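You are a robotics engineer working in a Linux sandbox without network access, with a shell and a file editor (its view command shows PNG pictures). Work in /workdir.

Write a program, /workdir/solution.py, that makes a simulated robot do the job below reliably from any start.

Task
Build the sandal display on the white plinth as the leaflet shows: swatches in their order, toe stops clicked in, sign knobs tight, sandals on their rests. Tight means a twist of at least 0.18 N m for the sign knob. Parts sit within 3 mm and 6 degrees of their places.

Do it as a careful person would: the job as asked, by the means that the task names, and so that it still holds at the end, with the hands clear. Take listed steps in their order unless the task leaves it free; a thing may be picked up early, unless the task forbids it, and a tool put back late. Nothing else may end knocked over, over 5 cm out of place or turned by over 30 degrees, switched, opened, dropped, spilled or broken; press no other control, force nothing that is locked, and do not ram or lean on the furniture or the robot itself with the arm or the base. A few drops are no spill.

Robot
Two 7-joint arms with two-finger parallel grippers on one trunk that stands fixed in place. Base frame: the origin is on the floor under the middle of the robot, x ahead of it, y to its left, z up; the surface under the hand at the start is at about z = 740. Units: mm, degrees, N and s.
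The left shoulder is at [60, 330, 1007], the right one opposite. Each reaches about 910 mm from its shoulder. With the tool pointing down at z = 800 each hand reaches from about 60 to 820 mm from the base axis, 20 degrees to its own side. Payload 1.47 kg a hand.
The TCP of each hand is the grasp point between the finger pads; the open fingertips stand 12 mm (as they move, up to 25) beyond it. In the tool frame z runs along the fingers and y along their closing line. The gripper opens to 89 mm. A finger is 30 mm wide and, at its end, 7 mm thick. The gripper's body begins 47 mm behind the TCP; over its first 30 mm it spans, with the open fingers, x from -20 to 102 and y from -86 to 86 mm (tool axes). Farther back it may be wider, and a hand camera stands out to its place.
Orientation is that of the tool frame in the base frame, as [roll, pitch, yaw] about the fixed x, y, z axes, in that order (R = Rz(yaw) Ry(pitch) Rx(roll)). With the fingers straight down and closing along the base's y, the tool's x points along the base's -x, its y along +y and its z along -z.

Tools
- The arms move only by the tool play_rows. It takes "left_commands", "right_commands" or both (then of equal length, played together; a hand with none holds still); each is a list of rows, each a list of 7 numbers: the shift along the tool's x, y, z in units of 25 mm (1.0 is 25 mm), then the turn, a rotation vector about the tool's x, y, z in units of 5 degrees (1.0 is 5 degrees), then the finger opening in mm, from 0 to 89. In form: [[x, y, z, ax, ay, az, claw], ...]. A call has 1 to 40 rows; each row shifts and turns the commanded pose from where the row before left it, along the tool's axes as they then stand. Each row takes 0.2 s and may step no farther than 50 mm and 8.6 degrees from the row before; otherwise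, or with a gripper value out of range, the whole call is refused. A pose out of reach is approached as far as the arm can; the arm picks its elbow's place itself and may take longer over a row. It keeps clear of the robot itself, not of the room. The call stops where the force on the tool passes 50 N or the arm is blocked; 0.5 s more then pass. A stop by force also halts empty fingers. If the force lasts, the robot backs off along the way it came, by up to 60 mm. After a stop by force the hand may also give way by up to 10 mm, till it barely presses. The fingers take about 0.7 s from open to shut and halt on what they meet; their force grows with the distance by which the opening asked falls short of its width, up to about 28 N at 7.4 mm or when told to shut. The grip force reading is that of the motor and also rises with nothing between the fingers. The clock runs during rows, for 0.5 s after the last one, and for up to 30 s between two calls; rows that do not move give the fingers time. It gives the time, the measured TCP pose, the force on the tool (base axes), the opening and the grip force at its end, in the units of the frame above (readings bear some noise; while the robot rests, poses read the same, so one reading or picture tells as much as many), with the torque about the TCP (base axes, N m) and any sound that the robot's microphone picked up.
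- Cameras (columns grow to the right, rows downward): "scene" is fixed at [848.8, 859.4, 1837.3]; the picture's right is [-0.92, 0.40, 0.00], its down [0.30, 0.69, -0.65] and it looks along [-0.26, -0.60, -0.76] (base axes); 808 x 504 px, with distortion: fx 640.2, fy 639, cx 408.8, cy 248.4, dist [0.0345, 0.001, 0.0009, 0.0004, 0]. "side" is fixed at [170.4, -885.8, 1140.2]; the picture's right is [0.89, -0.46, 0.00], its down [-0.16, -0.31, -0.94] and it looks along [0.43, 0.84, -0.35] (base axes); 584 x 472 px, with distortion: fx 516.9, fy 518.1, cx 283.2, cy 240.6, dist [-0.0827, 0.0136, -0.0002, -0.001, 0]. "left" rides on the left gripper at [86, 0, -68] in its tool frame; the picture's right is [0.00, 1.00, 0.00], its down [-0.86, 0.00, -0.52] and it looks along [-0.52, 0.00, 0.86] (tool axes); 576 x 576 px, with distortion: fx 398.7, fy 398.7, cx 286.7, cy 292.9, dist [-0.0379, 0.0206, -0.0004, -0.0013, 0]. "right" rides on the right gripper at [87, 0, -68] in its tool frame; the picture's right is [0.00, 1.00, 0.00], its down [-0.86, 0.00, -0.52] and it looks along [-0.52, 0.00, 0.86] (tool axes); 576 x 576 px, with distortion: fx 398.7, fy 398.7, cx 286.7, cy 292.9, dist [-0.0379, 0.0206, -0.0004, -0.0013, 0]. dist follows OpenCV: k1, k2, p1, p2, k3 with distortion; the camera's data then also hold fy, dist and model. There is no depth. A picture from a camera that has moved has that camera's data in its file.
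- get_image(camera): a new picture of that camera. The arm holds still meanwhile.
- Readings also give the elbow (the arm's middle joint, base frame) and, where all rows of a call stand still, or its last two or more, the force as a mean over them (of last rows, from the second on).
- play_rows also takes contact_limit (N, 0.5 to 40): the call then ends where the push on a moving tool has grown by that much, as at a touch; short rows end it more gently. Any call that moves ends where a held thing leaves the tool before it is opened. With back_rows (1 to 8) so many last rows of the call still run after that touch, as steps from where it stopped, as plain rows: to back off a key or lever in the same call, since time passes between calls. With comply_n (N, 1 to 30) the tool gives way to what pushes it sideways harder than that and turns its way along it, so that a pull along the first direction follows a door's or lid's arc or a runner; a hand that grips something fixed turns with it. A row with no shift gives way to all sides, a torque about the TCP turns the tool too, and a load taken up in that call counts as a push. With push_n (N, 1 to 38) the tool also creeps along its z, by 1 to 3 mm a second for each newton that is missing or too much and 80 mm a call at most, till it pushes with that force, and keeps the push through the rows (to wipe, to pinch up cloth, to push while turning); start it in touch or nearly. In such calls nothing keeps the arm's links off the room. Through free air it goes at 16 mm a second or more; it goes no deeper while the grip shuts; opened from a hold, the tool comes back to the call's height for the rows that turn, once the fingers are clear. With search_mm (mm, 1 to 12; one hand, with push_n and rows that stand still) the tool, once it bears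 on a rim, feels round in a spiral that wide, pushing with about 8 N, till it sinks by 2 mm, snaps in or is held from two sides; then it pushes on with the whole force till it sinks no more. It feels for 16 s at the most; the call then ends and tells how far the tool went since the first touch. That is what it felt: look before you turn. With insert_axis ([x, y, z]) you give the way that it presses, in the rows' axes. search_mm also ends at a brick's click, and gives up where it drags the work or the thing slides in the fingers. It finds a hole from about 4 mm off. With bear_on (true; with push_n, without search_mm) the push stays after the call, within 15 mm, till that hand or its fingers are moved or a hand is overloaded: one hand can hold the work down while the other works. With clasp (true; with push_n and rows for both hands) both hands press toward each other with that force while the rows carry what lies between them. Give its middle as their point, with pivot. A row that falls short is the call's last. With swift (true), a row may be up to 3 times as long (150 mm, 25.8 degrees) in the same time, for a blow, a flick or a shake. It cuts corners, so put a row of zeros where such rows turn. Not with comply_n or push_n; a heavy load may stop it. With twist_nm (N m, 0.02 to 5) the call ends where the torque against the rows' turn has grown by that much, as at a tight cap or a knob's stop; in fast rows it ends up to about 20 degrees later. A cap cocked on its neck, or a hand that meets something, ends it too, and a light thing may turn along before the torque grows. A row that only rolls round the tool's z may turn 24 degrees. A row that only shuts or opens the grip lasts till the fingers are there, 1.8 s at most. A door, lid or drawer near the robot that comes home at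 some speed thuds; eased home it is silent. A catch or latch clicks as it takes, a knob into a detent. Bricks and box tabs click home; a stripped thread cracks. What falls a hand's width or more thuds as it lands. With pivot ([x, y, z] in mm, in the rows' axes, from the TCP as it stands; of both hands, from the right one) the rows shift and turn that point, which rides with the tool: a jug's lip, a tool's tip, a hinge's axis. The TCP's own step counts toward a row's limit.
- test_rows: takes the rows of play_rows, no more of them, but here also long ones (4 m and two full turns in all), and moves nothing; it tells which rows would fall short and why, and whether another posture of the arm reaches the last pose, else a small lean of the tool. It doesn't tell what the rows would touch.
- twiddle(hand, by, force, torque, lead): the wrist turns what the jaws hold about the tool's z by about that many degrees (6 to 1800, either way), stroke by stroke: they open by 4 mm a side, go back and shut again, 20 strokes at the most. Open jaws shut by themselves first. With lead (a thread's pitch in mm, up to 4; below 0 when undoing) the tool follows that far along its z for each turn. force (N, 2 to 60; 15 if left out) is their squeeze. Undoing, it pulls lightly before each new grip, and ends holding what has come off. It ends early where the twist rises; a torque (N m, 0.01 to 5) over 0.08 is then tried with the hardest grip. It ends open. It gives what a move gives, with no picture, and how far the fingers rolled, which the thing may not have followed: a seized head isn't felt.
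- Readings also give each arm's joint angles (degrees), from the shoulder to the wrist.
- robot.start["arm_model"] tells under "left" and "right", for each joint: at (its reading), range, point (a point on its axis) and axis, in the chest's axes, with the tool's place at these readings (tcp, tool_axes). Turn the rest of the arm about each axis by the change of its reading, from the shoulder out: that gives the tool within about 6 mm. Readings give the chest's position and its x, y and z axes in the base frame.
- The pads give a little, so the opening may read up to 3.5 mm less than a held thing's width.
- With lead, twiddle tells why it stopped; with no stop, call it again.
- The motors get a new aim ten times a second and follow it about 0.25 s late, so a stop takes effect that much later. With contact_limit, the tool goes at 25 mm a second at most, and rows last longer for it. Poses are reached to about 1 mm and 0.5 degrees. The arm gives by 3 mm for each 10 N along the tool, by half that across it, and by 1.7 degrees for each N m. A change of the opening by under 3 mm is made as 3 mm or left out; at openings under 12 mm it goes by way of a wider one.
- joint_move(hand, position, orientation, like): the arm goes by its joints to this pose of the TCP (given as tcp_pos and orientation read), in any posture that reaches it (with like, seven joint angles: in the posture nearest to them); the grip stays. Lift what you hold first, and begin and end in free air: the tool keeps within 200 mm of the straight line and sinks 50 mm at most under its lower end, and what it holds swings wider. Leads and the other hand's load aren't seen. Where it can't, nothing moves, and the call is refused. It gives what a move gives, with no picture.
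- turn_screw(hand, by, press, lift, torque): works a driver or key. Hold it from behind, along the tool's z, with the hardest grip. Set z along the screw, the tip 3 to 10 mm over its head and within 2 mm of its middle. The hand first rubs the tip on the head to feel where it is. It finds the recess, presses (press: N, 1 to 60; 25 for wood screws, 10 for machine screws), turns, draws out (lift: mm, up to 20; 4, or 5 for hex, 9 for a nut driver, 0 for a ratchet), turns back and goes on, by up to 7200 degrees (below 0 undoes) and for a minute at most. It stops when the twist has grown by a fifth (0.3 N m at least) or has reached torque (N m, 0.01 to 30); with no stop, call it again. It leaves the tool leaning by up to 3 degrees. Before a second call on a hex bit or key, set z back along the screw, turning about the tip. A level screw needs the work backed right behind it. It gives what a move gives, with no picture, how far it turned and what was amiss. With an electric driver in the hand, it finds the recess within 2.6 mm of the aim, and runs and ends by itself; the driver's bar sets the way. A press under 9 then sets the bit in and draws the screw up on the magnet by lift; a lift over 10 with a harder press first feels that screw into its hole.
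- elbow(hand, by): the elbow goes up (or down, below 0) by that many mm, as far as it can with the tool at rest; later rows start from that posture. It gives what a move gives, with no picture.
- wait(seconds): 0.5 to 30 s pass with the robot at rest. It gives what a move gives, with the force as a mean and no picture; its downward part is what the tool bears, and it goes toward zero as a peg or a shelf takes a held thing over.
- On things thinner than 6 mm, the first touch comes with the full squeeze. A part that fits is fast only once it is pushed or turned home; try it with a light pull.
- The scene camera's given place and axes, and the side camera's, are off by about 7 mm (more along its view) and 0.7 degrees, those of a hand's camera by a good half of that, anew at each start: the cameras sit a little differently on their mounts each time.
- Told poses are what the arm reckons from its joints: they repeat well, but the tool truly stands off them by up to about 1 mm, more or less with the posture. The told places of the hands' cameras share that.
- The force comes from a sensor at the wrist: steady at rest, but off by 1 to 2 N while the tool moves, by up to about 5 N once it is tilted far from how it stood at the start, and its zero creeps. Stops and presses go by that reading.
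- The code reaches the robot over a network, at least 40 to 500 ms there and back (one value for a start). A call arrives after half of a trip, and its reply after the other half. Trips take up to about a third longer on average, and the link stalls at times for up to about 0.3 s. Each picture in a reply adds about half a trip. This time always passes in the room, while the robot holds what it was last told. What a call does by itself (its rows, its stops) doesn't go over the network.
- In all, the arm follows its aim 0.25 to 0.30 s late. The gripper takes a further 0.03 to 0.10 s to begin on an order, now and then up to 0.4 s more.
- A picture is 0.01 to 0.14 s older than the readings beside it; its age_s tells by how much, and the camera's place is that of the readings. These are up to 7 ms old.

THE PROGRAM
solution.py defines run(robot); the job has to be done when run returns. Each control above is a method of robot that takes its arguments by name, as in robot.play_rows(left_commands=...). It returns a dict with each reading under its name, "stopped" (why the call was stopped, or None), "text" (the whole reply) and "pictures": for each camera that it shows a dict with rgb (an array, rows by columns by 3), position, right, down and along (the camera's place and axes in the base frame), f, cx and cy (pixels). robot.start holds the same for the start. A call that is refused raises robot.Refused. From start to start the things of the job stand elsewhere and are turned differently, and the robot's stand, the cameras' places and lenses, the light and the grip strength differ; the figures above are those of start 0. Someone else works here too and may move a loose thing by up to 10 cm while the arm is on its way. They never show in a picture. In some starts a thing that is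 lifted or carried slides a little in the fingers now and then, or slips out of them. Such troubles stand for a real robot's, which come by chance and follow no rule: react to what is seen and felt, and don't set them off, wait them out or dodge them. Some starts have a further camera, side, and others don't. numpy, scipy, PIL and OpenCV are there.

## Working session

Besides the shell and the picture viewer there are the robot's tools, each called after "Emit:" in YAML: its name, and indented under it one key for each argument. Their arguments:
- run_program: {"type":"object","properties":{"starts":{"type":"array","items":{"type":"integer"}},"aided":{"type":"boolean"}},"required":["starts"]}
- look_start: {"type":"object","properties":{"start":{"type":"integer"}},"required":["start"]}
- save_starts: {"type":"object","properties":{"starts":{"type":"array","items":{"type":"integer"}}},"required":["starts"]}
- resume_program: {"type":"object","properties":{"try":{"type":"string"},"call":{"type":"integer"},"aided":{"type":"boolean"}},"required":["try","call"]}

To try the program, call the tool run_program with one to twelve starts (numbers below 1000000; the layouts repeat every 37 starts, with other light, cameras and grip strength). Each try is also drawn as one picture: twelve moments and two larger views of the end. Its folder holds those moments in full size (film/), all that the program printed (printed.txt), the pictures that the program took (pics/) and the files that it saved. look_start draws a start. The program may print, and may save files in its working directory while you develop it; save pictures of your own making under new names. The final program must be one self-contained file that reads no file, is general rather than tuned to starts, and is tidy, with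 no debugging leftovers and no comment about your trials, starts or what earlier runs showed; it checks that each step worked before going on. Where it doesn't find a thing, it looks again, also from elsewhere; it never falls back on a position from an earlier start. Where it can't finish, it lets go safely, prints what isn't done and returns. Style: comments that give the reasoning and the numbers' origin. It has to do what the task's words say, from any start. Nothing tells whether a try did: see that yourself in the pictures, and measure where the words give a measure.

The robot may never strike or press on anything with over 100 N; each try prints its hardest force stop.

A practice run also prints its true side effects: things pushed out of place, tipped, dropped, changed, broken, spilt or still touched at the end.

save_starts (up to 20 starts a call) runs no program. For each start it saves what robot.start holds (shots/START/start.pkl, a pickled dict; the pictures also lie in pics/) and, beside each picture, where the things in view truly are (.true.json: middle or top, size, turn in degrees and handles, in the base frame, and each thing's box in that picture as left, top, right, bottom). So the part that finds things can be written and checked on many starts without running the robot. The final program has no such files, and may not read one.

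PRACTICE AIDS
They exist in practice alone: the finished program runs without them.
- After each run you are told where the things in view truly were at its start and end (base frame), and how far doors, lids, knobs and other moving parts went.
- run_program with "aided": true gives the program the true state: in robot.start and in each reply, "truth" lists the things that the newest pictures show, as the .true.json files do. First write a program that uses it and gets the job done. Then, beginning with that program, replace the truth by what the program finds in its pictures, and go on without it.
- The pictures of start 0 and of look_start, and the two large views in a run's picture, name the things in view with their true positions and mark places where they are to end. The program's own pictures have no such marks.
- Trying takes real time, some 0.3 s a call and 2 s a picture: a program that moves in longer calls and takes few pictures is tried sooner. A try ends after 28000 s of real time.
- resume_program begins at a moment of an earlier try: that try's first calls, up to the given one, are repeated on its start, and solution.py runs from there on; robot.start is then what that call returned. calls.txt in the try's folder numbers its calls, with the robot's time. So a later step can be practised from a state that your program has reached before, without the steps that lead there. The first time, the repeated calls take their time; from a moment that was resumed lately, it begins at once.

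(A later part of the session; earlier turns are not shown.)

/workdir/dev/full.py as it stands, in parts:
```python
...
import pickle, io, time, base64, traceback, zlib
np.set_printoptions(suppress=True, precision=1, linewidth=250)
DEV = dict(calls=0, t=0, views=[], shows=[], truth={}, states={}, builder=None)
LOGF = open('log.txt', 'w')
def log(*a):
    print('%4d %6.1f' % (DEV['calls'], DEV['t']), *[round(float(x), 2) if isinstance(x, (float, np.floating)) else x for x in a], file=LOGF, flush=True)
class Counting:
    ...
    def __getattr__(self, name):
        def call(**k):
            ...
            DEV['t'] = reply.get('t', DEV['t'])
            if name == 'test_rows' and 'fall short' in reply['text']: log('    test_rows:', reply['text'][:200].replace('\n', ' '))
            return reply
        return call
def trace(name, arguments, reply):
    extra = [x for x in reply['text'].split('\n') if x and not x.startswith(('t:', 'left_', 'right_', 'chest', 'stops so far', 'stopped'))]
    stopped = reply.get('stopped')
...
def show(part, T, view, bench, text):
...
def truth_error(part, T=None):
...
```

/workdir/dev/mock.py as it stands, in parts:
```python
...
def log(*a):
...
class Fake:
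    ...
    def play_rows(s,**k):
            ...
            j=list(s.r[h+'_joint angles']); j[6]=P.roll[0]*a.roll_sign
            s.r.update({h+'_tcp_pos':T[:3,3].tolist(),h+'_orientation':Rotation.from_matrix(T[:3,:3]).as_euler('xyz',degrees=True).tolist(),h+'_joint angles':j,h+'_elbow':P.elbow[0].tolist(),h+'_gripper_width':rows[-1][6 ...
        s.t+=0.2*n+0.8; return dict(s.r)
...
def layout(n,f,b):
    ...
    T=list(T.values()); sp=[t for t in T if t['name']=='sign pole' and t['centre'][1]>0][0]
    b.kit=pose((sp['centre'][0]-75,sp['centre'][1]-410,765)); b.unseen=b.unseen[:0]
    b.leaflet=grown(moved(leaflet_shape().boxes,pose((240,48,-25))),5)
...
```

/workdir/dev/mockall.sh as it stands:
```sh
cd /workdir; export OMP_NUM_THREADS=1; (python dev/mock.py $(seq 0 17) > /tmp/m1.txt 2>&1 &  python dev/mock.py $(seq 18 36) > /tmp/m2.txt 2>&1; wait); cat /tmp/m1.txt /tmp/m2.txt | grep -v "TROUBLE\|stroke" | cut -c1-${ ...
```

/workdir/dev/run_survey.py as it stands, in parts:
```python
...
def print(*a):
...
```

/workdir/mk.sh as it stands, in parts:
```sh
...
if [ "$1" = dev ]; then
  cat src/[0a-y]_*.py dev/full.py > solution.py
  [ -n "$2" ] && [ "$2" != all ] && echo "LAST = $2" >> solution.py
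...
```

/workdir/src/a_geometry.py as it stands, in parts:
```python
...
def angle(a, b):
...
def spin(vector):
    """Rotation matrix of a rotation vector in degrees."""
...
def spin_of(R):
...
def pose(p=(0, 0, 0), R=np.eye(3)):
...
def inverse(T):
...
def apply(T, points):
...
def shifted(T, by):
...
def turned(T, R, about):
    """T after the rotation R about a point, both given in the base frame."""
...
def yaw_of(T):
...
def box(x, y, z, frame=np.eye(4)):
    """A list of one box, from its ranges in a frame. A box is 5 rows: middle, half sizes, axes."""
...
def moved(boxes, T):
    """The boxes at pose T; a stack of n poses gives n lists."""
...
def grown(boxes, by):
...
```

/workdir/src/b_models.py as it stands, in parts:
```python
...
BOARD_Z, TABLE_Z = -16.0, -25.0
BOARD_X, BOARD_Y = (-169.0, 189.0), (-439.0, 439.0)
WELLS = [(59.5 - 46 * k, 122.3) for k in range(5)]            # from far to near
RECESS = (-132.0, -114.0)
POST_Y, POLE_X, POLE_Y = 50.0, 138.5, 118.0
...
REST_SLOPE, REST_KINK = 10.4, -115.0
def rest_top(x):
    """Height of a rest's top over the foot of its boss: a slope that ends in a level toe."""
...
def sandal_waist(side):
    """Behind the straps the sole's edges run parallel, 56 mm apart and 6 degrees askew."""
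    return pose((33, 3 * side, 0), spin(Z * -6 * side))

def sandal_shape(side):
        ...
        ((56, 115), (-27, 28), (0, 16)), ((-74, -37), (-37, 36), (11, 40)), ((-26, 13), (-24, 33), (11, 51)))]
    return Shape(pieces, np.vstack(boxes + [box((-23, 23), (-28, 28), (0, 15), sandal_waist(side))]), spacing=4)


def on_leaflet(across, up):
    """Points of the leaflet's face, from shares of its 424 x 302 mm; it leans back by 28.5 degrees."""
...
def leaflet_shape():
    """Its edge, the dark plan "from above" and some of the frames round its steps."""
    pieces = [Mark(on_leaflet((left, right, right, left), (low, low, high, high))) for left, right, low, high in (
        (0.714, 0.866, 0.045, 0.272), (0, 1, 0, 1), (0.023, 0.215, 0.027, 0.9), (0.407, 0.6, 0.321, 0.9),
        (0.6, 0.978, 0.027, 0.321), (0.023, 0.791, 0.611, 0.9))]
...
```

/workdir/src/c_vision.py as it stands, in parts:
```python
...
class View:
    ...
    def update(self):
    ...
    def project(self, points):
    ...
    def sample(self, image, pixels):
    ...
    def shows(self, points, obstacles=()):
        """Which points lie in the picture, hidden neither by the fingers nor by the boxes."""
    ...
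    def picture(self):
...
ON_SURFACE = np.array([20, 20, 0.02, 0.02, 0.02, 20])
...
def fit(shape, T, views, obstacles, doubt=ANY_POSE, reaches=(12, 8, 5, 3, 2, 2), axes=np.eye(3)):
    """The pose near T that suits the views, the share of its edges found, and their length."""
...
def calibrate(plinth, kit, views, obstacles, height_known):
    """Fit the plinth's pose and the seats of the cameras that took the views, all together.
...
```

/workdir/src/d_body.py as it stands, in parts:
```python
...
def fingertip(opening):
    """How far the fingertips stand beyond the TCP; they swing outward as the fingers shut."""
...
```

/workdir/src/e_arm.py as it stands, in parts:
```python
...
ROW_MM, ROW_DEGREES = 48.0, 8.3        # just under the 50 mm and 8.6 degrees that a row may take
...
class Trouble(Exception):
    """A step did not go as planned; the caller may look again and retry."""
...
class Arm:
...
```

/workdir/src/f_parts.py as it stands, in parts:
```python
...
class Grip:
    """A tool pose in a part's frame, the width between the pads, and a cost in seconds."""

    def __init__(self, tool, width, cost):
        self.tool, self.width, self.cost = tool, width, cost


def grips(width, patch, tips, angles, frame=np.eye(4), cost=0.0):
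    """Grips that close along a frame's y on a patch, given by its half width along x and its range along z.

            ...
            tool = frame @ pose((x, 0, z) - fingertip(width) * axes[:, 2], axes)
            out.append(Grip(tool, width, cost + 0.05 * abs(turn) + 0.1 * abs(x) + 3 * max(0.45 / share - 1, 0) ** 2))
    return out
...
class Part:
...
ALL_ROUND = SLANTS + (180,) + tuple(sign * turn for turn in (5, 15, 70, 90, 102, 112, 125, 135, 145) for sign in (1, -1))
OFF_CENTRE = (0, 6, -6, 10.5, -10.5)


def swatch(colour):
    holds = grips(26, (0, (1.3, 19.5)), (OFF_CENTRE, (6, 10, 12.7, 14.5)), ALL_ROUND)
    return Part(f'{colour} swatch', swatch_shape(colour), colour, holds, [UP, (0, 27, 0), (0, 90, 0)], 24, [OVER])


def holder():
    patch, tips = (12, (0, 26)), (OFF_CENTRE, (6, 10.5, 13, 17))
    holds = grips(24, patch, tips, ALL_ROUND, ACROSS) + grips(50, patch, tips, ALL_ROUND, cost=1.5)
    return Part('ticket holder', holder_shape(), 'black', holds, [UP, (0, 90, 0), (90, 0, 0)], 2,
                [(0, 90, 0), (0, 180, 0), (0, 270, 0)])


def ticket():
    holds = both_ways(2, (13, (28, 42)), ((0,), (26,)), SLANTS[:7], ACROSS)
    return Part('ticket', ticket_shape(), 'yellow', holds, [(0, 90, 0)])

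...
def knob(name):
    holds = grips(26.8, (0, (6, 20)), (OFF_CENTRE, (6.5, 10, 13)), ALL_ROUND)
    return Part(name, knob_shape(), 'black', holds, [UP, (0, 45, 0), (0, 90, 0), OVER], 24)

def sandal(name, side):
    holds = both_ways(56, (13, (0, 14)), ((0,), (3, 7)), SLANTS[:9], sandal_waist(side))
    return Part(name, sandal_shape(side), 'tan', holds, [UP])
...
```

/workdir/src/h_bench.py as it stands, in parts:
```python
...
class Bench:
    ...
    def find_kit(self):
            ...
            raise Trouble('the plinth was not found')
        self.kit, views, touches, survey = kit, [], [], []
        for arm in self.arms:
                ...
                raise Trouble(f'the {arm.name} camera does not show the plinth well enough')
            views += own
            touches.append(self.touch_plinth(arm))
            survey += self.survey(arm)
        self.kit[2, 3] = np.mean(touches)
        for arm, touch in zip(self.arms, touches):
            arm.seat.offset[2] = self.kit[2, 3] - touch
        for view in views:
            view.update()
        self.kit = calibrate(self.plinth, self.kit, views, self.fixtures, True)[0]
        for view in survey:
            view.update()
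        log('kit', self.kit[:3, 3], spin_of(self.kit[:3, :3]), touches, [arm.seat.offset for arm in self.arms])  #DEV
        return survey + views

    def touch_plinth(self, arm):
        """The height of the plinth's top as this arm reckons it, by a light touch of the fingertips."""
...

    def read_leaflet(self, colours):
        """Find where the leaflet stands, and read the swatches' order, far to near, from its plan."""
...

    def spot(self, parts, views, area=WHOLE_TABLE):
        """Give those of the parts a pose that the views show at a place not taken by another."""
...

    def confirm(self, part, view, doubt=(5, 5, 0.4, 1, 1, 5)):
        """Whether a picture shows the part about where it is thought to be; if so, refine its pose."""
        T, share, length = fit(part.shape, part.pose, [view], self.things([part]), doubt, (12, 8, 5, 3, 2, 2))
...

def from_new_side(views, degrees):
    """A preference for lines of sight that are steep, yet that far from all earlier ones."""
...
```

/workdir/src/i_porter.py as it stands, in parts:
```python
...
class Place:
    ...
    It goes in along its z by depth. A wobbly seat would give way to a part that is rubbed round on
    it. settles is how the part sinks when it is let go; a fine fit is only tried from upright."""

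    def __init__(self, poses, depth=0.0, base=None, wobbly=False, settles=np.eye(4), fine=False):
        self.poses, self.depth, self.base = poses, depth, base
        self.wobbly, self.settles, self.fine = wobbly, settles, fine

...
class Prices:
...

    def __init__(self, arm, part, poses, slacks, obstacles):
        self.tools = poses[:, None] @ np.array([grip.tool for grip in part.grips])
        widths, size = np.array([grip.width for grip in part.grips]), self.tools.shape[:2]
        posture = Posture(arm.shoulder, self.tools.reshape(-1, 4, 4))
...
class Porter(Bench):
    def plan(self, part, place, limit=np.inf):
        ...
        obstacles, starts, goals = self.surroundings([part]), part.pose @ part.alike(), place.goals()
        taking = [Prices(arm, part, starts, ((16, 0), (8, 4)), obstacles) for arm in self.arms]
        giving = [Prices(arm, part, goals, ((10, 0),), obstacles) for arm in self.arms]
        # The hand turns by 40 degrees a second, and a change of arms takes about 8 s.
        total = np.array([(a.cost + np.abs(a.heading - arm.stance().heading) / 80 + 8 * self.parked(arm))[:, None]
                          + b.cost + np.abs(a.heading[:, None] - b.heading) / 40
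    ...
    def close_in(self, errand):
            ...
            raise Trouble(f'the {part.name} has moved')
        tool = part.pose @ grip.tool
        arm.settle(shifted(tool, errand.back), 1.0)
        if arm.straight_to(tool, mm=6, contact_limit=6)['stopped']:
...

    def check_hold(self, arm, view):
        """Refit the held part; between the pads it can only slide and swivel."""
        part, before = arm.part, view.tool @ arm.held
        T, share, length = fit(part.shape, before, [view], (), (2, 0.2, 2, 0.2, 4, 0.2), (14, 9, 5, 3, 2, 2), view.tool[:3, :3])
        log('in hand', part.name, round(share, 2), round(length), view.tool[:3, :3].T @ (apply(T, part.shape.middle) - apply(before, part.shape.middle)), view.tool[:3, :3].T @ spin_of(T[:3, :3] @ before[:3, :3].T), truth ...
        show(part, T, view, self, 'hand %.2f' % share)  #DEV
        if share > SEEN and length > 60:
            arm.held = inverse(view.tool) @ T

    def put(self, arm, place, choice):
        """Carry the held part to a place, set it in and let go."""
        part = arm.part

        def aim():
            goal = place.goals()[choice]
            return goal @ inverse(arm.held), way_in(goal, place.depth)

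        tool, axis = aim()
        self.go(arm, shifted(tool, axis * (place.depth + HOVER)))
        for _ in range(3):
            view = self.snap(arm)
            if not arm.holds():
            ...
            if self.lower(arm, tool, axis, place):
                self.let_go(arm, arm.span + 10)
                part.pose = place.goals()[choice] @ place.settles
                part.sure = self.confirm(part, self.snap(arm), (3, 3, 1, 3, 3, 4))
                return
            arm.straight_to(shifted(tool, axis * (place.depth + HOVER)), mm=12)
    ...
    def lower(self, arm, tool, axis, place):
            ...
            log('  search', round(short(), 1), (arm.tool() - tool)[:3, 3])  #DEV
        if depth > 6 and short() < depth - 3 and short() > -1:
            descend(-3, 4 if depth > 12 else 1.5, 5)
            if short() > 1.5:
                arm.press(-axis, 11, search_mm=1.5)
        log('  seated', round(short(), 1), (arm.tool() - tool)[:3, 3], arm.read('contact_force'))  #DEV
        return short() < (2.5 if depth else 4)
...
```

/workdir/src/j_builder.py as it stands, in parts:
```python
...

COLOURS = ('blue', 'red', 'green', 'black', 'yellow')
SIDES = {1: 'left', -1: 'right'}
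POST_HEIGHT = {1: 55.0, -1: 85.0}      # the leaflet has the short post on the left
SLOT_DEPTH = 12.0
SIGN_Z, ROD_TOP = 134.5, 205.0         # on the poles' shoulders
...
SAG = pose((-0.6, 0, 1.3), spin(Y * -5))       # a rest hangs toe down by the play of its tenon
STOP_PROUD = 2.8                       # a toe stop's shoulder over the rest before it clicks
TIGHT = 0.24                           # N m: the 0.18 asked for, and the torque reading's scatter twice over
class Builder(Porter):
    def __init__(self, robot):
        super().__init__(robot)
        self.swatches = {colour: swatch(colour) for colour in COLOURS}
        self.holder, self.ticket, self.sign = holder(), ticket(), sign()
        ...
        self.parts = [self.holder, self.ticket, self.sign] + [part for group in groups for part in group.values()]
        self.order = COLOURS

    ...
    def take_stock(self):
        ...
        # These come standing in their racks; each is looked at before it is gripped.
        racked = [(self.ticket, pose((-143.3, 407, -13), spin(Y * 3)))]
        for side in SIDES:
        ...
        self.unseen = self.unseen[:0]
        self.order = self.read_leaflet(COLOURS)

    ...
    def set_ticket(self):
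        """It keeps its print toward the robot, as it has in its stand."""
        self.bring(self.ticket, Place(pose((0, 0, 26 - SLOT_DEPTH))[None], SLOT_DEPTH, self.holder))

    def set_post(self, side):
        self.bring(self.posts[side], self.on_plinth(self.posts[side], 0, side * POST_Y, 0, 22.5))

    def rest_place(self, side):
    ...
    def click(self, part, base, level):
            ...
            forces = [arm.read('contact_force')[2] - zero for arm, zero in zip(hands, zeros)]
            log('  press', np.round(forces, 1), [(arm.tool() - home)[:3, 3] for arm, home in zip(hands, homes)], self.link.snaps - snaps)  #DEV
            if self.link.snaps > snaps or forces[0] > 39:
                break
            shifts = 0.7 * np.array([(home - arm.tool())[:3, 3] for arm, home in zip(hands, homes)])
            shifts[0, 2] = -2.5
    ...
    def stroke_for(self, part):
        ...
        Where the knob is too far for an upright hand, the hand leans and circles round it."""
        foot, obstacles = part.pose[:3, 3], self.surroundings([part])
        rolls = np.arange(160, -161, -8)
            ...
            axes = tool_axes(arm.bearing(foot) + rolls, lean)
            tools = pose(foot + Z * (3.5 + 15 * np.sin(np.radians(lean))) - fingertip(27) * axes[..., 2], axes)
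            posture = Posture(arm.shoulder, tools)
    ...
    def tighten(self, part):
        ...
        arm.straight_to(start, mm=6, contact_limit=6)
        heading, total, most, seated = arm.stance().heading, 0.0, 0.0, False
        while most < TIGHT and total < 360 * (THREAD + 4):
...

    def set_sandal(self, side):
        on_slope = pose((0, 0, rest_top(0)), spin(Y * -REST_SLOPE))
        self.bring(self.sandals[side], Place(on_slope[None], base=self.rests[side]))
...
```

View /workdir/v/s.png

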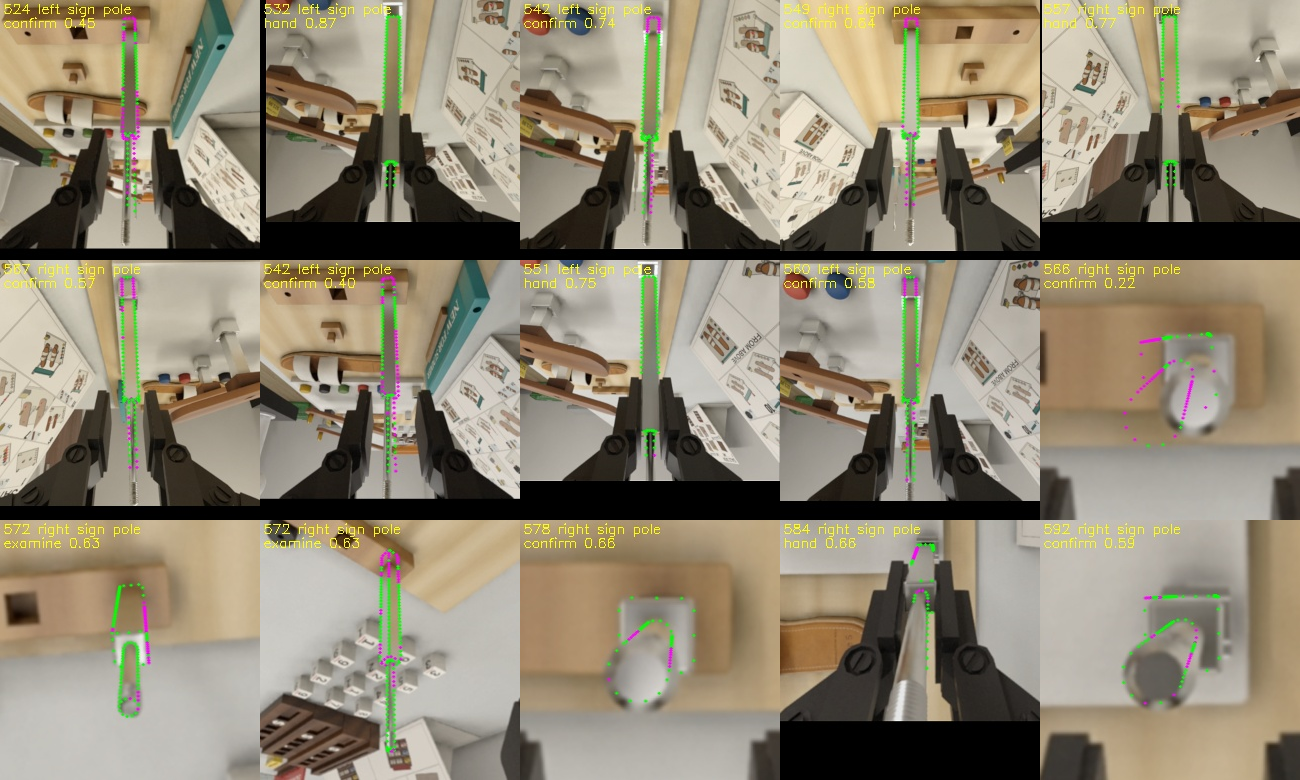

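```bash
cd /workdir; cat > /tmp/ed.py <<'E'
import sys
def sub(f,a,b,n=1):
    p='/workdir/'+f; s=open(p).read()
    if s.count(a)<1 or (n==1 and s.count(a)!=1): print('!! %s: %d matches for %r'%(f,s.count(a),a[:70])); return
    open(p,'w').write(s.replace(a,b))
def between(f,a,b,new):
    "replace from the start of a up to (not including) b"
    p='/workdir/'+f; s=open(p).read(); i=s.index(a); j=s.index(b,i+1) if b else len(s)
    open(p,'w').write(s[:i]+new+s[j:])
B,C,Dd,Ee,F,H,I,J=['src/'+x+'.py' for x in 'b_models c_vision d_body e_arm f_parts h_bench i_porter j_builder'.split()]
E
cat > /tmp/e1.py <<'E'
exec(open('/tmp/ed.py').read())
sub(B,"WELLS = [(59.5 - 46 * k, 122.3)","WELLS = [(59.0 - 46 * k, 122.4)")
sub(B,"RECESS = (-132.0, -114.0)","RECESS = (-132.0, -114.3)")
sub(B,'''56 mm apart and 6 degrees askew."""
    return pose((33, 3 * side, 0), spin(Z * -6 * side))''','''51 mm apart and 5 degrees askew."""
    return pose((33, 3 * side, 0), spin(Z * -5.1 * side))''')
sub(B,"box((-23, 23), (-28, 28), (0, 15), sandal_waist(side))","box((-23, 23), (-26, 26), (0, 15), sandal_waist(side))")
sub(B,"(0.714, 0.866, 0.045, 0.272)","(0.7095, 0.865, 0.0335, 0.2665)")
sub(F,"both_ways(56, (13, (0, 14))","both_ways(51, (13, (0, 14))")
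# grips
sub(F,'''    """A tool pose in a part's frame, the width between the pads, and a cost in seconds."""

    def __init__(self, tool, width, cost):
        self.tool, self.width, self.cost = tool, width, cost
''','''    """A tool pose in a part's frame, the width between the pads, and a cost in seconds.

    The hand may close in rolled a little to one side; the pads then tip the part square to them."""

    def __init__(self, tool, width, cost, roll=0.0):
        self.tool, self.width, self.cost = tool, width, cost
        self.closing_in = turned(tool, spin(X * roll), apply(tool, Z * (fingertip(width) - 5)))
''')
sub(F,"cost + 0.05 * abs(turn) + 0.1 * abs(x)","cost + 0.08 * abs(turn) + 0.15 * abs(x)")
sub(F,'''OFF_CENTRE = (0, 6, -6, 10.5, -10.5)


def swatch(colour):
    holds = grips(26, (0, (1.3, 19.5)), (OFF_CENTRE, (6, 10, 12.7, 14.5)), ALL_ROUND)
''','''OFF_CENTRE = (0, 6, -6, 10.5, -10.5)


def rolled(width, patch, height):
    """Grips for a round part so close to a pole that the hand must lean past it sideways."""
    return [Grip(grip.tool, width, grip.cost + 10, roll) for roll in (10, -10)
            for grip in grips(width, patch, ((11.5, -11.5), (height,)), (0, 5, -5, 10, -10))]


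def end_to_end(height):
    """Grips on the two ends of a round part that lies on its side; they serve to fetch it nearer."""
    return grips(height, (5, (-5, 5)), ((0, 8, -8), (-9, -5)), (0,), pose((0, 0, height / 2), spin(X * 90)), 6)


def swatch(colour):
    side = (0, (1.3, 19.5))
    holds = grips(26, side, (OFF_CENTRE, (6, 10, 12.7, 14.5)), ALL_ROUND) + rolled(26, side, 11) + end_to_end(24)
''')
sub(F,'''cost=1.5)
    return Part('ticket holder\'''','''cost=1.5)
    holds += [grip for turn in (0, 180) for grip in both_ways(
        26, (13, (-12, 12)), ((0,), (-8, -3)), SLANTS[:9], pose((0, 0, 13), spin(Z * turn) @ spin(Y * 90)) @ ACROSS, 6)]
    return Part('ticket holder\'''')
sub(F,'''    holds = grips(26.8, (0, (6, 20)), (OFF_CENTRE, (6.5, 10, 13)), ALL_ROUND)
''','''    rim = (0, (6, 20))
    holds = grips(27, rim, (OFF_CENTRE, (6.5, 10, 13)), ALL_ROUND) + rolled(27, rim, 9) + end_to_end(20)
''')
# bench
sub(H,'''        self.kit, views, touches, survey = kit, [], [], []''','''        self.kit, views, touches = kit, [], []''')
between(H,"            views += own\n","    def touch_plinth",'''            touches.append(self.touch_plinth(arm))
            views += self.survey(arm) + own
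        self.kit[2, 3] = np.mean(touches)
        for arm, touch in zip(self.arms, touches):
            arm.seat.offset[2] = self.kit[2, 3] - touch
        for view in views:
            view.update()
        # The survey sees the plinth from far aside, which tells its turn from that of the cameras.
        for _ in range(2):
            self.kit = calibrate(self.plinth, self.kit, views, self.fixtures, True)[0]
        log('kit', self.kit[:3, 3], round(yaw_of(self.kit), 2), touches, [arm.seat.offset for arm in self.arms])  #DEV
        return views

''')
between(H,"    def read_leaflet","    def spot",'''    def read_leaflet(self):
        """Find where the leaflet stands, and read the swatches' order, far to near, from its plan."""
        shape, views = leaflet_shape(), []
        starts = [self.kit @ pose((x, y, TABLE_Z), spin(Z * yaw))
                  for x in (235, 260, 285) for y in range(-100, 121, 20) for yaw in (-7, 0, 7)]

        def facing(sight, tools):
            return 0.5 * angle(sight, (0.8, 0, -0.6))

        for arm, y in ((self.right, 0), (self.left, 60), (self.right, -60)):
            views.append(self.look(self.use(arm), apply(self.kit, (300, y, 70)), 400, facing, leans=(-40, -25, -10)))
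            rough = sorted((fit(shape, T, views, (), ON_SURFACE, (12, 7, 3)) for T in starts), key=lambda r: -r[1])
            T, share, _ = max((fit(shape, T, views, (), (9, 9, 2, 1, 2, 5), (6, 4, 3, 2, 2)) for T, _, _ in rough[:6]),
                              key=lambda r: r[1])
            log('leaflet', (inverse(self.kit) @ T)[:3, 3], yaw_of(T), share)  #DEV
            if share > SEEN:
                self.leaflet = grown(moved(shape.boxes, inverse(self.kit) @ T), 5)
                view = self.look(arm, apply(T, on_leaflet(0.77, 0.15)), 200, facing, leans=(-40, -25, -10, 5))
                order = swatch_order(view, fit(shape, T, [view], (), (2, 2, 1, 0.3, 0.3, 0.3), (6, 4, 3, 2, 2))[0])
                if order:
                    return order
        raise Trouble('the leaflet could not be read')

''')
sub(H,'''def from_new_side(''','''def swatch_order(view, leaflet):
    """The colours of the five dots in the leaflet's plan, or None if they are not clear.

    Only the dots' differences from their mean count, so cast, exposure and blur drop out."""
    dots = apply(leaflet, on_leaflet(0.7225, np.linspace(0.1937, 0.0567, 5)))
    seen, known = (np.log(rgb + 6) - np.log(rgb + 6).mean(0) for rgb in (
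        view.sample(view.picture(), view.project(dots)[None])[0], np.array(list(PRINTED.values()), float)))
    order = linear_sum_assignment(-seen @ known.T)[1]
    likeness = np.corrcoef(seen.ravel(), known[order].ravel())[0, 1]
    log('order', order, likeness)  #DEV
    return [list(PRINTED)[k] for k in order] if likeness > 0.85 and view.shows(dots).all() else None


def from_new_side(''')
sub(B,'''def on_leaflet(''','''# The swatches' colours as the leaflet prints them.
PRINTED = dict(blue=(48, 58, 84), red=(120, 54, 46), green=(64, 79, 47), black=(40, 37, 33), yellow=(136, 105, 48))


def on_leaflet(''')
sub(H,"doubt=(5, 5, 0.4, 1, 1, 5)):\n        \"\"\"Whether a picture shows the part about where it is thought to be; if so, refine its pose.\"\"\"",
 "doubt=(0.5, 0.5, 0.4, 1, 1, 2)):\n        \"\"\"Whether a picture shows the part about where it is thought to be; if so, refine its pose.\n\n        One picture tells little along its line of sight, so only clear evidence shifts the pose.\"\"\"")
sub(J,"COLOURS = ('blue', 'red', 'green', 'black', 'yellow')\n","")
sub(J,"for colour in COLOURS}","for colour in PRINTED}")
sub(J,"self.order = COLOURS","self.order = []")
sub(J,"self.read_leaflet(COLOURS)","self.read_leaflet()")
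sub(J,"SLOT_DEPTH = 12.0","SLOT_DEPTH = 11.0")
sub(J,"pose((-143.3, 407, -13), spin(Y * 3))","pose((-144.5, 406, -13), spin(Y * 4))")
sub(J,'''        """It keeps its print toward the robot, as it has in its stand."""
        self.bring(self.ticket, Place(pose((0, 0, 26 - SLOT_DEPTH))[None], SLOT_DEPTH, self.holder))''',
'''        """It keeps its print toward the robot, as it has in its stand.

        The slot's play would let it lean by 7 degrees. Put against one rim with a slight lean that
        way, it has its foot on the same side and stays within half of that."""
        leaning = pose((0, 0, 26 - SLOT_DEPTH), spin(Y * 2))
        self.bring(self.ticket, Place(leaning[None], SLOT_DEPTH, self.holder, settles=pose(R=spin(Y * -2)), nudge=0.8 * X))''')
sub(J,"foot, obstacles = part.pose[:3, 3], self.surroundings([part])","foot, obstacles = part.pose[:3, 3], self.surroundings([part, self.sign])")
sub(J,"foot + Z * (3.5 + 15","foot + Z * (4.5 + 15")
sub(J,'''        on_slope = pose((0, 0, rest_top(0)), spin(Y * -REST_SLOPE))''','''        """The leaflet's plan has the middle of the sandal over the post."""
        on_slope = pose((SANDAL_X, 0, rest_top(SANDAL_X)), spin(Y * -REST_SLOPE))''')
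sub(J,"STOP_PROUD = 2.8","SANDAL_X = 3.5\nSTOP_PROUD = 2.8")
between(J,"        heading, total, most, seated =","    def set_sandal",'''        heading, total, felt = arm.stance().heading, 0.0, []

        def tight():
            """Two readings show it, or the pads have been slipping for a while at a lesser twist that will do."""
            return len(felt) > 1 and (np.mean(felt[-2:]) > TIGHT or np.sum(np.array(felt) > TIGHT - 0.04) > 14)

        while not tight() and total < 360 * (THREAD + 3):
            arm.settle(shifted(start, Z * -min(total / 360, THREAD)), 0.6)
            arm.play(arm.still(3))
            zero = twist()
            arm.grip(0)
            if not -4 < arm.width() - 27 < 2:
                break
            seated = bool(felt) or bool(turn(-stroke, ROW_DEGREES, twist_nm=0.1)['stopped'])
            log('  stroke', round(total), round(gone()), round(twist() - zero, 3), arm.read('contact_force'), (arm.tool() - start)[:3, 3], seated)  #DEV
            while seated and not tight() and gone() < stroke - 4:
                turn(-4, 4, still=3)
                felt.append(twist() - zero)
            log('  ease', round(gone()), np.round(np.array(felt) * 100).astype(int).tolist()) if seated else 0  #DEV
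            if np.max(felt, initial=0) < 0.08:
                felt = []                      # something else had stopped the stroke
            total += gone()
            arm.grip(37)
            if not tight():
                turn(gone(), 24, swift=True)
        arm.grip(37)
        self.withdraw(arm)
        part.pose = shifted(part.pose, Z * -THREAD)
        if not tight():
            raise Trouble(f'the {part.name} does not get tight')

''')
# porter
sub(I,'''it. settles is how the part sinks when it is let go; a fine fit is only tried from upright."""

    def __init__(self, poses, depth=0.0, base=None, wobbly=False, settles=np.eye(4), fine=False):
        self.poses, self.depth, self.base = poses, depth, base
        self.wobbly, self.settles, self.fine = wobbly, settles, fine''','''it. A fine fit is only tried from upright. Once in, the part is shifted by nudge, in its own
    axes; settles is how it sinks when it is let go."""

    def __init__(self, poses, depth=0.0, base=None, wobbly=False, fine=False, nudge=None, settles=np.eye(4)):
        self.poses, self.depth, self.base = poses, depth, base
        self.wobbly, self.fine, self.nudge, self.settles = wobbly, fine, nudge, settles''')
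sub(I,'''    def __init__(self, arm, part, poses, slacks, obstacles):
        self.tools = poses[:, None] @ np.array([grip.tool for grip in part.grips])
''','''    def __init__(self, arm, part, tools, slacks, obstacles):
        self.tools = tools
''')
sub(I,'''        taking = [Prices(arm, part, starts, ((16, 0), (8, 4)), obstacles) for arm in self.arms]
        giving = [Prices(arm, part, goals, ((10, 0),), obstacles) for arm in self.arms]
        # The hand turns by 40 degrees a second, and a change of arms takes about 8 s.
''','''        picks = starts[:, None] @ np.array([grip.closing_in for grip in part.grips])
        puts = goals[:, None] @ np.array([grip.tool for grip in part.grips])
        taking = [Prices(arm, part, picks, ((16, 0), (8, 4)), obstacles) for arm in self.arms]
        giving = [Prices(arm, part, puts, ((10, 0),), obstacles) for arm in self.arms]
        # The hand turns by 40 degrees a second, and a change of arms takes a few seconds.
''')
sub(I,"/ 80 + 8 * self.parked(arm)","/ 80 + 4 * self.parked(arm)")
sub(I,"        tool = part.pose @ grip.tool\n","        tool = part.pose @ grip.closing_in\n")
between(I,"    def check_hold","    def put",'''    def check_hold(self, arm, view):
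        """See whether the held part has slid or swivelled between the pads, and if so, refit it.

        The hand camera sees it from one side only, so a part that seems in place is left as it is."""
        part, before = arm.part, view.tool @ arm.held
        (firm, firm_share, _), (free, share, length) = (
            fit(part.shape, before, [view], (), doubt, reaches, view.tool[:3, :3]) for doubt, reaches in (
                ((0.3, 0.2, 0.3, 0.2, 0.3, 0.2), (6, 4, 3, 2, 2)), ((2, 0.2, 4, 0.2, 4, 0.2), (24, 16, 10, 5, 3, 2, 2))))
        shift = np.linalg.norm(apply(firm, part.shape.middle) - apply(before, part.shape.middle))
        slid = share > SEEN and length > 60 and (shift > 1.6 or share > firm_share + 0.15)
        log('in hand', part.name, 'SLID' * int(slid), round(firm_share, 2), round(shift, 1), round(share, 2), round(length), view.tool[:3, :3].T @ (apply(free, part.shape.middle) - apply(before, part.shape.middle)), round(view.tool[:3, 1] @ spin_of(free[:3, :3] @ before[:3, :3].T), 1), truth_error(part, before), truth_error(part, free))  #DEV
        show(part, free, view, self, 'hand %.2f' % share)  #DEV
        DEV['views'][-1]['held'] = (part.name, arm.held) if 'DEV' in globals() else 0  #DEV
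        if slid:
            arm.held = inverse(view.tool) @ free

''')
sub(I,'''                self.let_go(arm, arm.span + 10)
                part.pose = place.goals()[choice] @ place.settles
                part.sure = self.confirm(part, self.snap(arm), (3, 3, 1, 3, 3, 4))
''','''                goal = place.goals()[choice]
                if place.nudge is not None:
                    arm.shift(goal[:3, :3] @ place.nudge)
                self.let_go(arm, arm.span + 10)
                part.pose = goal @ place.settles
                part.sure = self.confirm(part, self.snap(arm))
''')
sub(I,'''        if depth > 6 and short() < depth - 3 and short() > -1:
            descend(-3, 4 if depth > 12 else 1.5, 5)
            if short() > 1.5:
                arm.press(-axis, 11, search_mm=1.5)
''','''        if depth > 6 and 1.5 < short() < depth - 3:
            descend(-3, 4 if depth > 12 else 1.5, 5)
            if short() > 2.5:
                arm.press(-axis, 11, search_mm=1.5)
''')
sub('dev/full.py',"'stops so far', 'stopped'))]","'stops so far', 'stopped')) and 'joints allow' not in x]")
sub('dev/full.py',"log('    test_rows:', reply['text'][:200].replace('\\n', ' '))","log('    test_rows:', reply['text'][:150].replace('\\n', ' ').replace('hand would fall short',''))")
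sub('dev/full.py',"    print('%4d %6.1f' % (DEV['calls'], DEV['t']), *[round(float(x), 2) if isinstance(x, (float, np.floating)) else x for x in a], file=LOGF, flush=True)",
"    print('%4d %4.0f' % (DEV['calls'], DEV['t']), *[round(float(x), 2) if isinstance(x, (float, np.floating)) else x for x in a], file=LOGF, flush=True)")
sub('dev/full.py',"linewidth=250)","linewidth=250, legacy='1.25')")
sub(J,"            log('  press', np.round(forces, 1), [(arm.tool() - home)[:3, 3] for arm, home in zip(hands, homes)], self.link.snaps - snaps)  #DEV\n            if self.link.snaps > snaps or forces[0] > 39:\n","            if self.link.snaps > snaps or forces[0] > 39:\n                log('  press', np.round(forces, 1), [(arm.tool() - home)[:3, 3] for arm, home in zip(hands, homes)], self.link.snaps - snaps, presser.width())  #DEV\n")
sub('dev/mock.py',"b.unseen=b.unseen[:0]","b.unseen=b.unseen[:0]; b.order=list(PRINTED)")
sub('dev/mock.py',"26.8 if s.knob","27 if s.knob")
E
python /tmp/e1.py; (python dev/mock.py 30 32 35 > /tmp/m1.txt 2>&1 & python dev/mock.py 31 6 4 > /tmp/m2.txt 2>&1; wait); cut -c1-250 /tmp/m1.txt /tmp/m2.txt | grep -v stroke
```

```text
    TROUBLE no grip brings the black swatch to its place
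    TROUBLE no grip brings the black swatch to its place
    TROUBLE no grip brings the black swatch to its place
    TROUBLE no grip brings the black swatch to its place
    TROUBLE no grip brings the black swatch to its place
   FAILED swatch 4 of 5 no grip brings the black swatch to its place
30 [595.  45.] cpu 77 t 624 calls 404 20 blswR reswR grswR yeswR tihoR tihoR tic shpoL lopoR shreL shreR tostL tostR sipoL sipoR sig siknL siknL lesaL risaR
    TROUBLE no grip brings the black swatch to its place
    TROUBLE no grip brings the black swatch to its place
    TROUBLE no grip brings the black swatch to its place
    TROUBLE no grip brings the black swatch to its place
    TROUBLE no grip brings the black swatch to its place
   FAILED swatch 4 of 5 no grip brings the black swatch to its place
    TROUBLE no grip brings the ticket holder to its place
    TROUBLE no grip brings the ticket holder to its place
    TROUBLE no grip brings the ticket holder to its place
    TROUBLE no grip brings the ticket holder to its place
    TROUBLE no grip brings the ticket holder to its place
   FAILED ticket holder no grip brings the ticket holder to its place
    TROUBLE no grip brings the ticket to its place
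    TROUBLE no grip brings the ticket to its place
    TROUBLE no grip brings the ticket to its place
    TROUBLE no grip brings the ticket to its place
    TROUBLE no grip brings the ticket to its place
   FAILED ticket no grip brings the ticket to its place
32 [595.  45.] cpu 163 t 652 calls 489 20 blswR blswL blswL reswR reswL grswR yeswR shpoL lopoR shreL shreR tostL tostR sipoL sipoR sig siknL siknL lesaL risaR
    TROUBLE no grip brings the red swatch to its place
    TROUBLE no grip brings the red swatch to its place
    TROUBLE no grip brings the red swatch to its place
    TROUBLE no grip brings the red swatch to its place
    TROUBLE no grip brings the red swatch to its place
   FAILED swatch 2 of 5 no grip brings the red swatch to its place
35 [595. -55.] cpu 68 t 619 calls 388 20 blswR grswR blswR yeswR tihoR tihoR tic shpoL lopoR shreL shreR tostL tostR sipoL sipoR sig siknL siknL lesaL risaR
    TROUBLE no grip brings the green swatch to its place
    TROUBLE no grip brings the green swatch to its place
    TROUBLE no grip brings the green swatch to its place
    TROUBLE no grip brings the green swatch to its place
    TROUBLE no grip brings the green swatch to its place
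   FAILED swatch 3 of 5 no grip brings the green swatch to its place
    TROUBLE the right arm finds no way aside
    TROUBLE the right arm finds no way aside
    TROUBLE the right arm finds no way aside
    TROUBLE the right arm finds no way aside
    TROUBLE the right arm finds no way aside
   FAILED sign the right arm finds no way aside
    TROUBLE the right arm finds no way aside
    TROUBLE the right arm finds no way aside
    TROUBLE the right arm finds no way aside
    TROUBLE the right arm finds no way aside
    TROUBLE the right arm finds no way aside
   FAILED left sign knob the right arm finds no way aside
    TROUBLE the right arm finds no way aside
    TROUBLE the right arm finds no way aside
    TROUBLE the right arm finds no way aside
    TROUBLE the right arm finds no way aside
    TROUBLE the right arm finds no way aside
   FAILED right sign knob the right arm finds no way aside
    TROUBLE the right arm finds no way aside
    TROUBLE the right arm finds no way aside
    TROUBLE the right arm finds no way aside
    TROUBLE the right arm finds no way aside
    TROUBLE the right arm finds no way aside
   FAILED left sandal the right arm finds no way aside
31 [ 545. -105.] cpu 98 t 494 calls 303 17 blswR reswR blswR blswR yeswR tihoR tihoR tic shpoR lopoR shreR shreR tostL tostR sipoL sipoR risaR
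    TROUBLE no grip brings the sign to its place
    TROUBLE no grip brings the sign to its place
    TROUBLE no grip brings the sign to its place
    TROUBLE no grip brings the sign to its place
    TROUBLE no grip brings the sign to its place
   FAILED sign no grip brings the sign to its place
6 [595.  -5.] cpu 33 t 641 calls 494 21 blswR reswR grswR blswR blswL blswL yeswR tihoR tic shpoL lopoR shreL shreR tostL tostR sipoL sipoR siknL siknL lesaL risaR
    TROUBLE no grip brings the sign to its place
    TROUBLE no grip brings the sign to its place
    TROUBLE no grip brings the sign to its place
    TROUBLE no grip brings the sign to its place
    TROUBLE no grip brings the sign to its place
   FAILED sign no grip brings the sign to its place
   FAILED left sign knob the left sign knob does not stay in its place
   FAILED right sign knob the right sign knob does not stay in its place
4 [495.  95.] cpu 135 t 903 calls 625 43 blswR reswR grswR blswR blswR blswR yeswR tihoR tic shpoL lopoL shreL shreL tostL tostL sipoL sipoR siknL siknL siknL siknL siknL siknL siknL siknL siknL siknL siknL siknL siknL siknL siknL siknL siknL siknL s
```

```bash
cd /workdir; ./mk.sh dev
```

```text
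2392 solution.py
```

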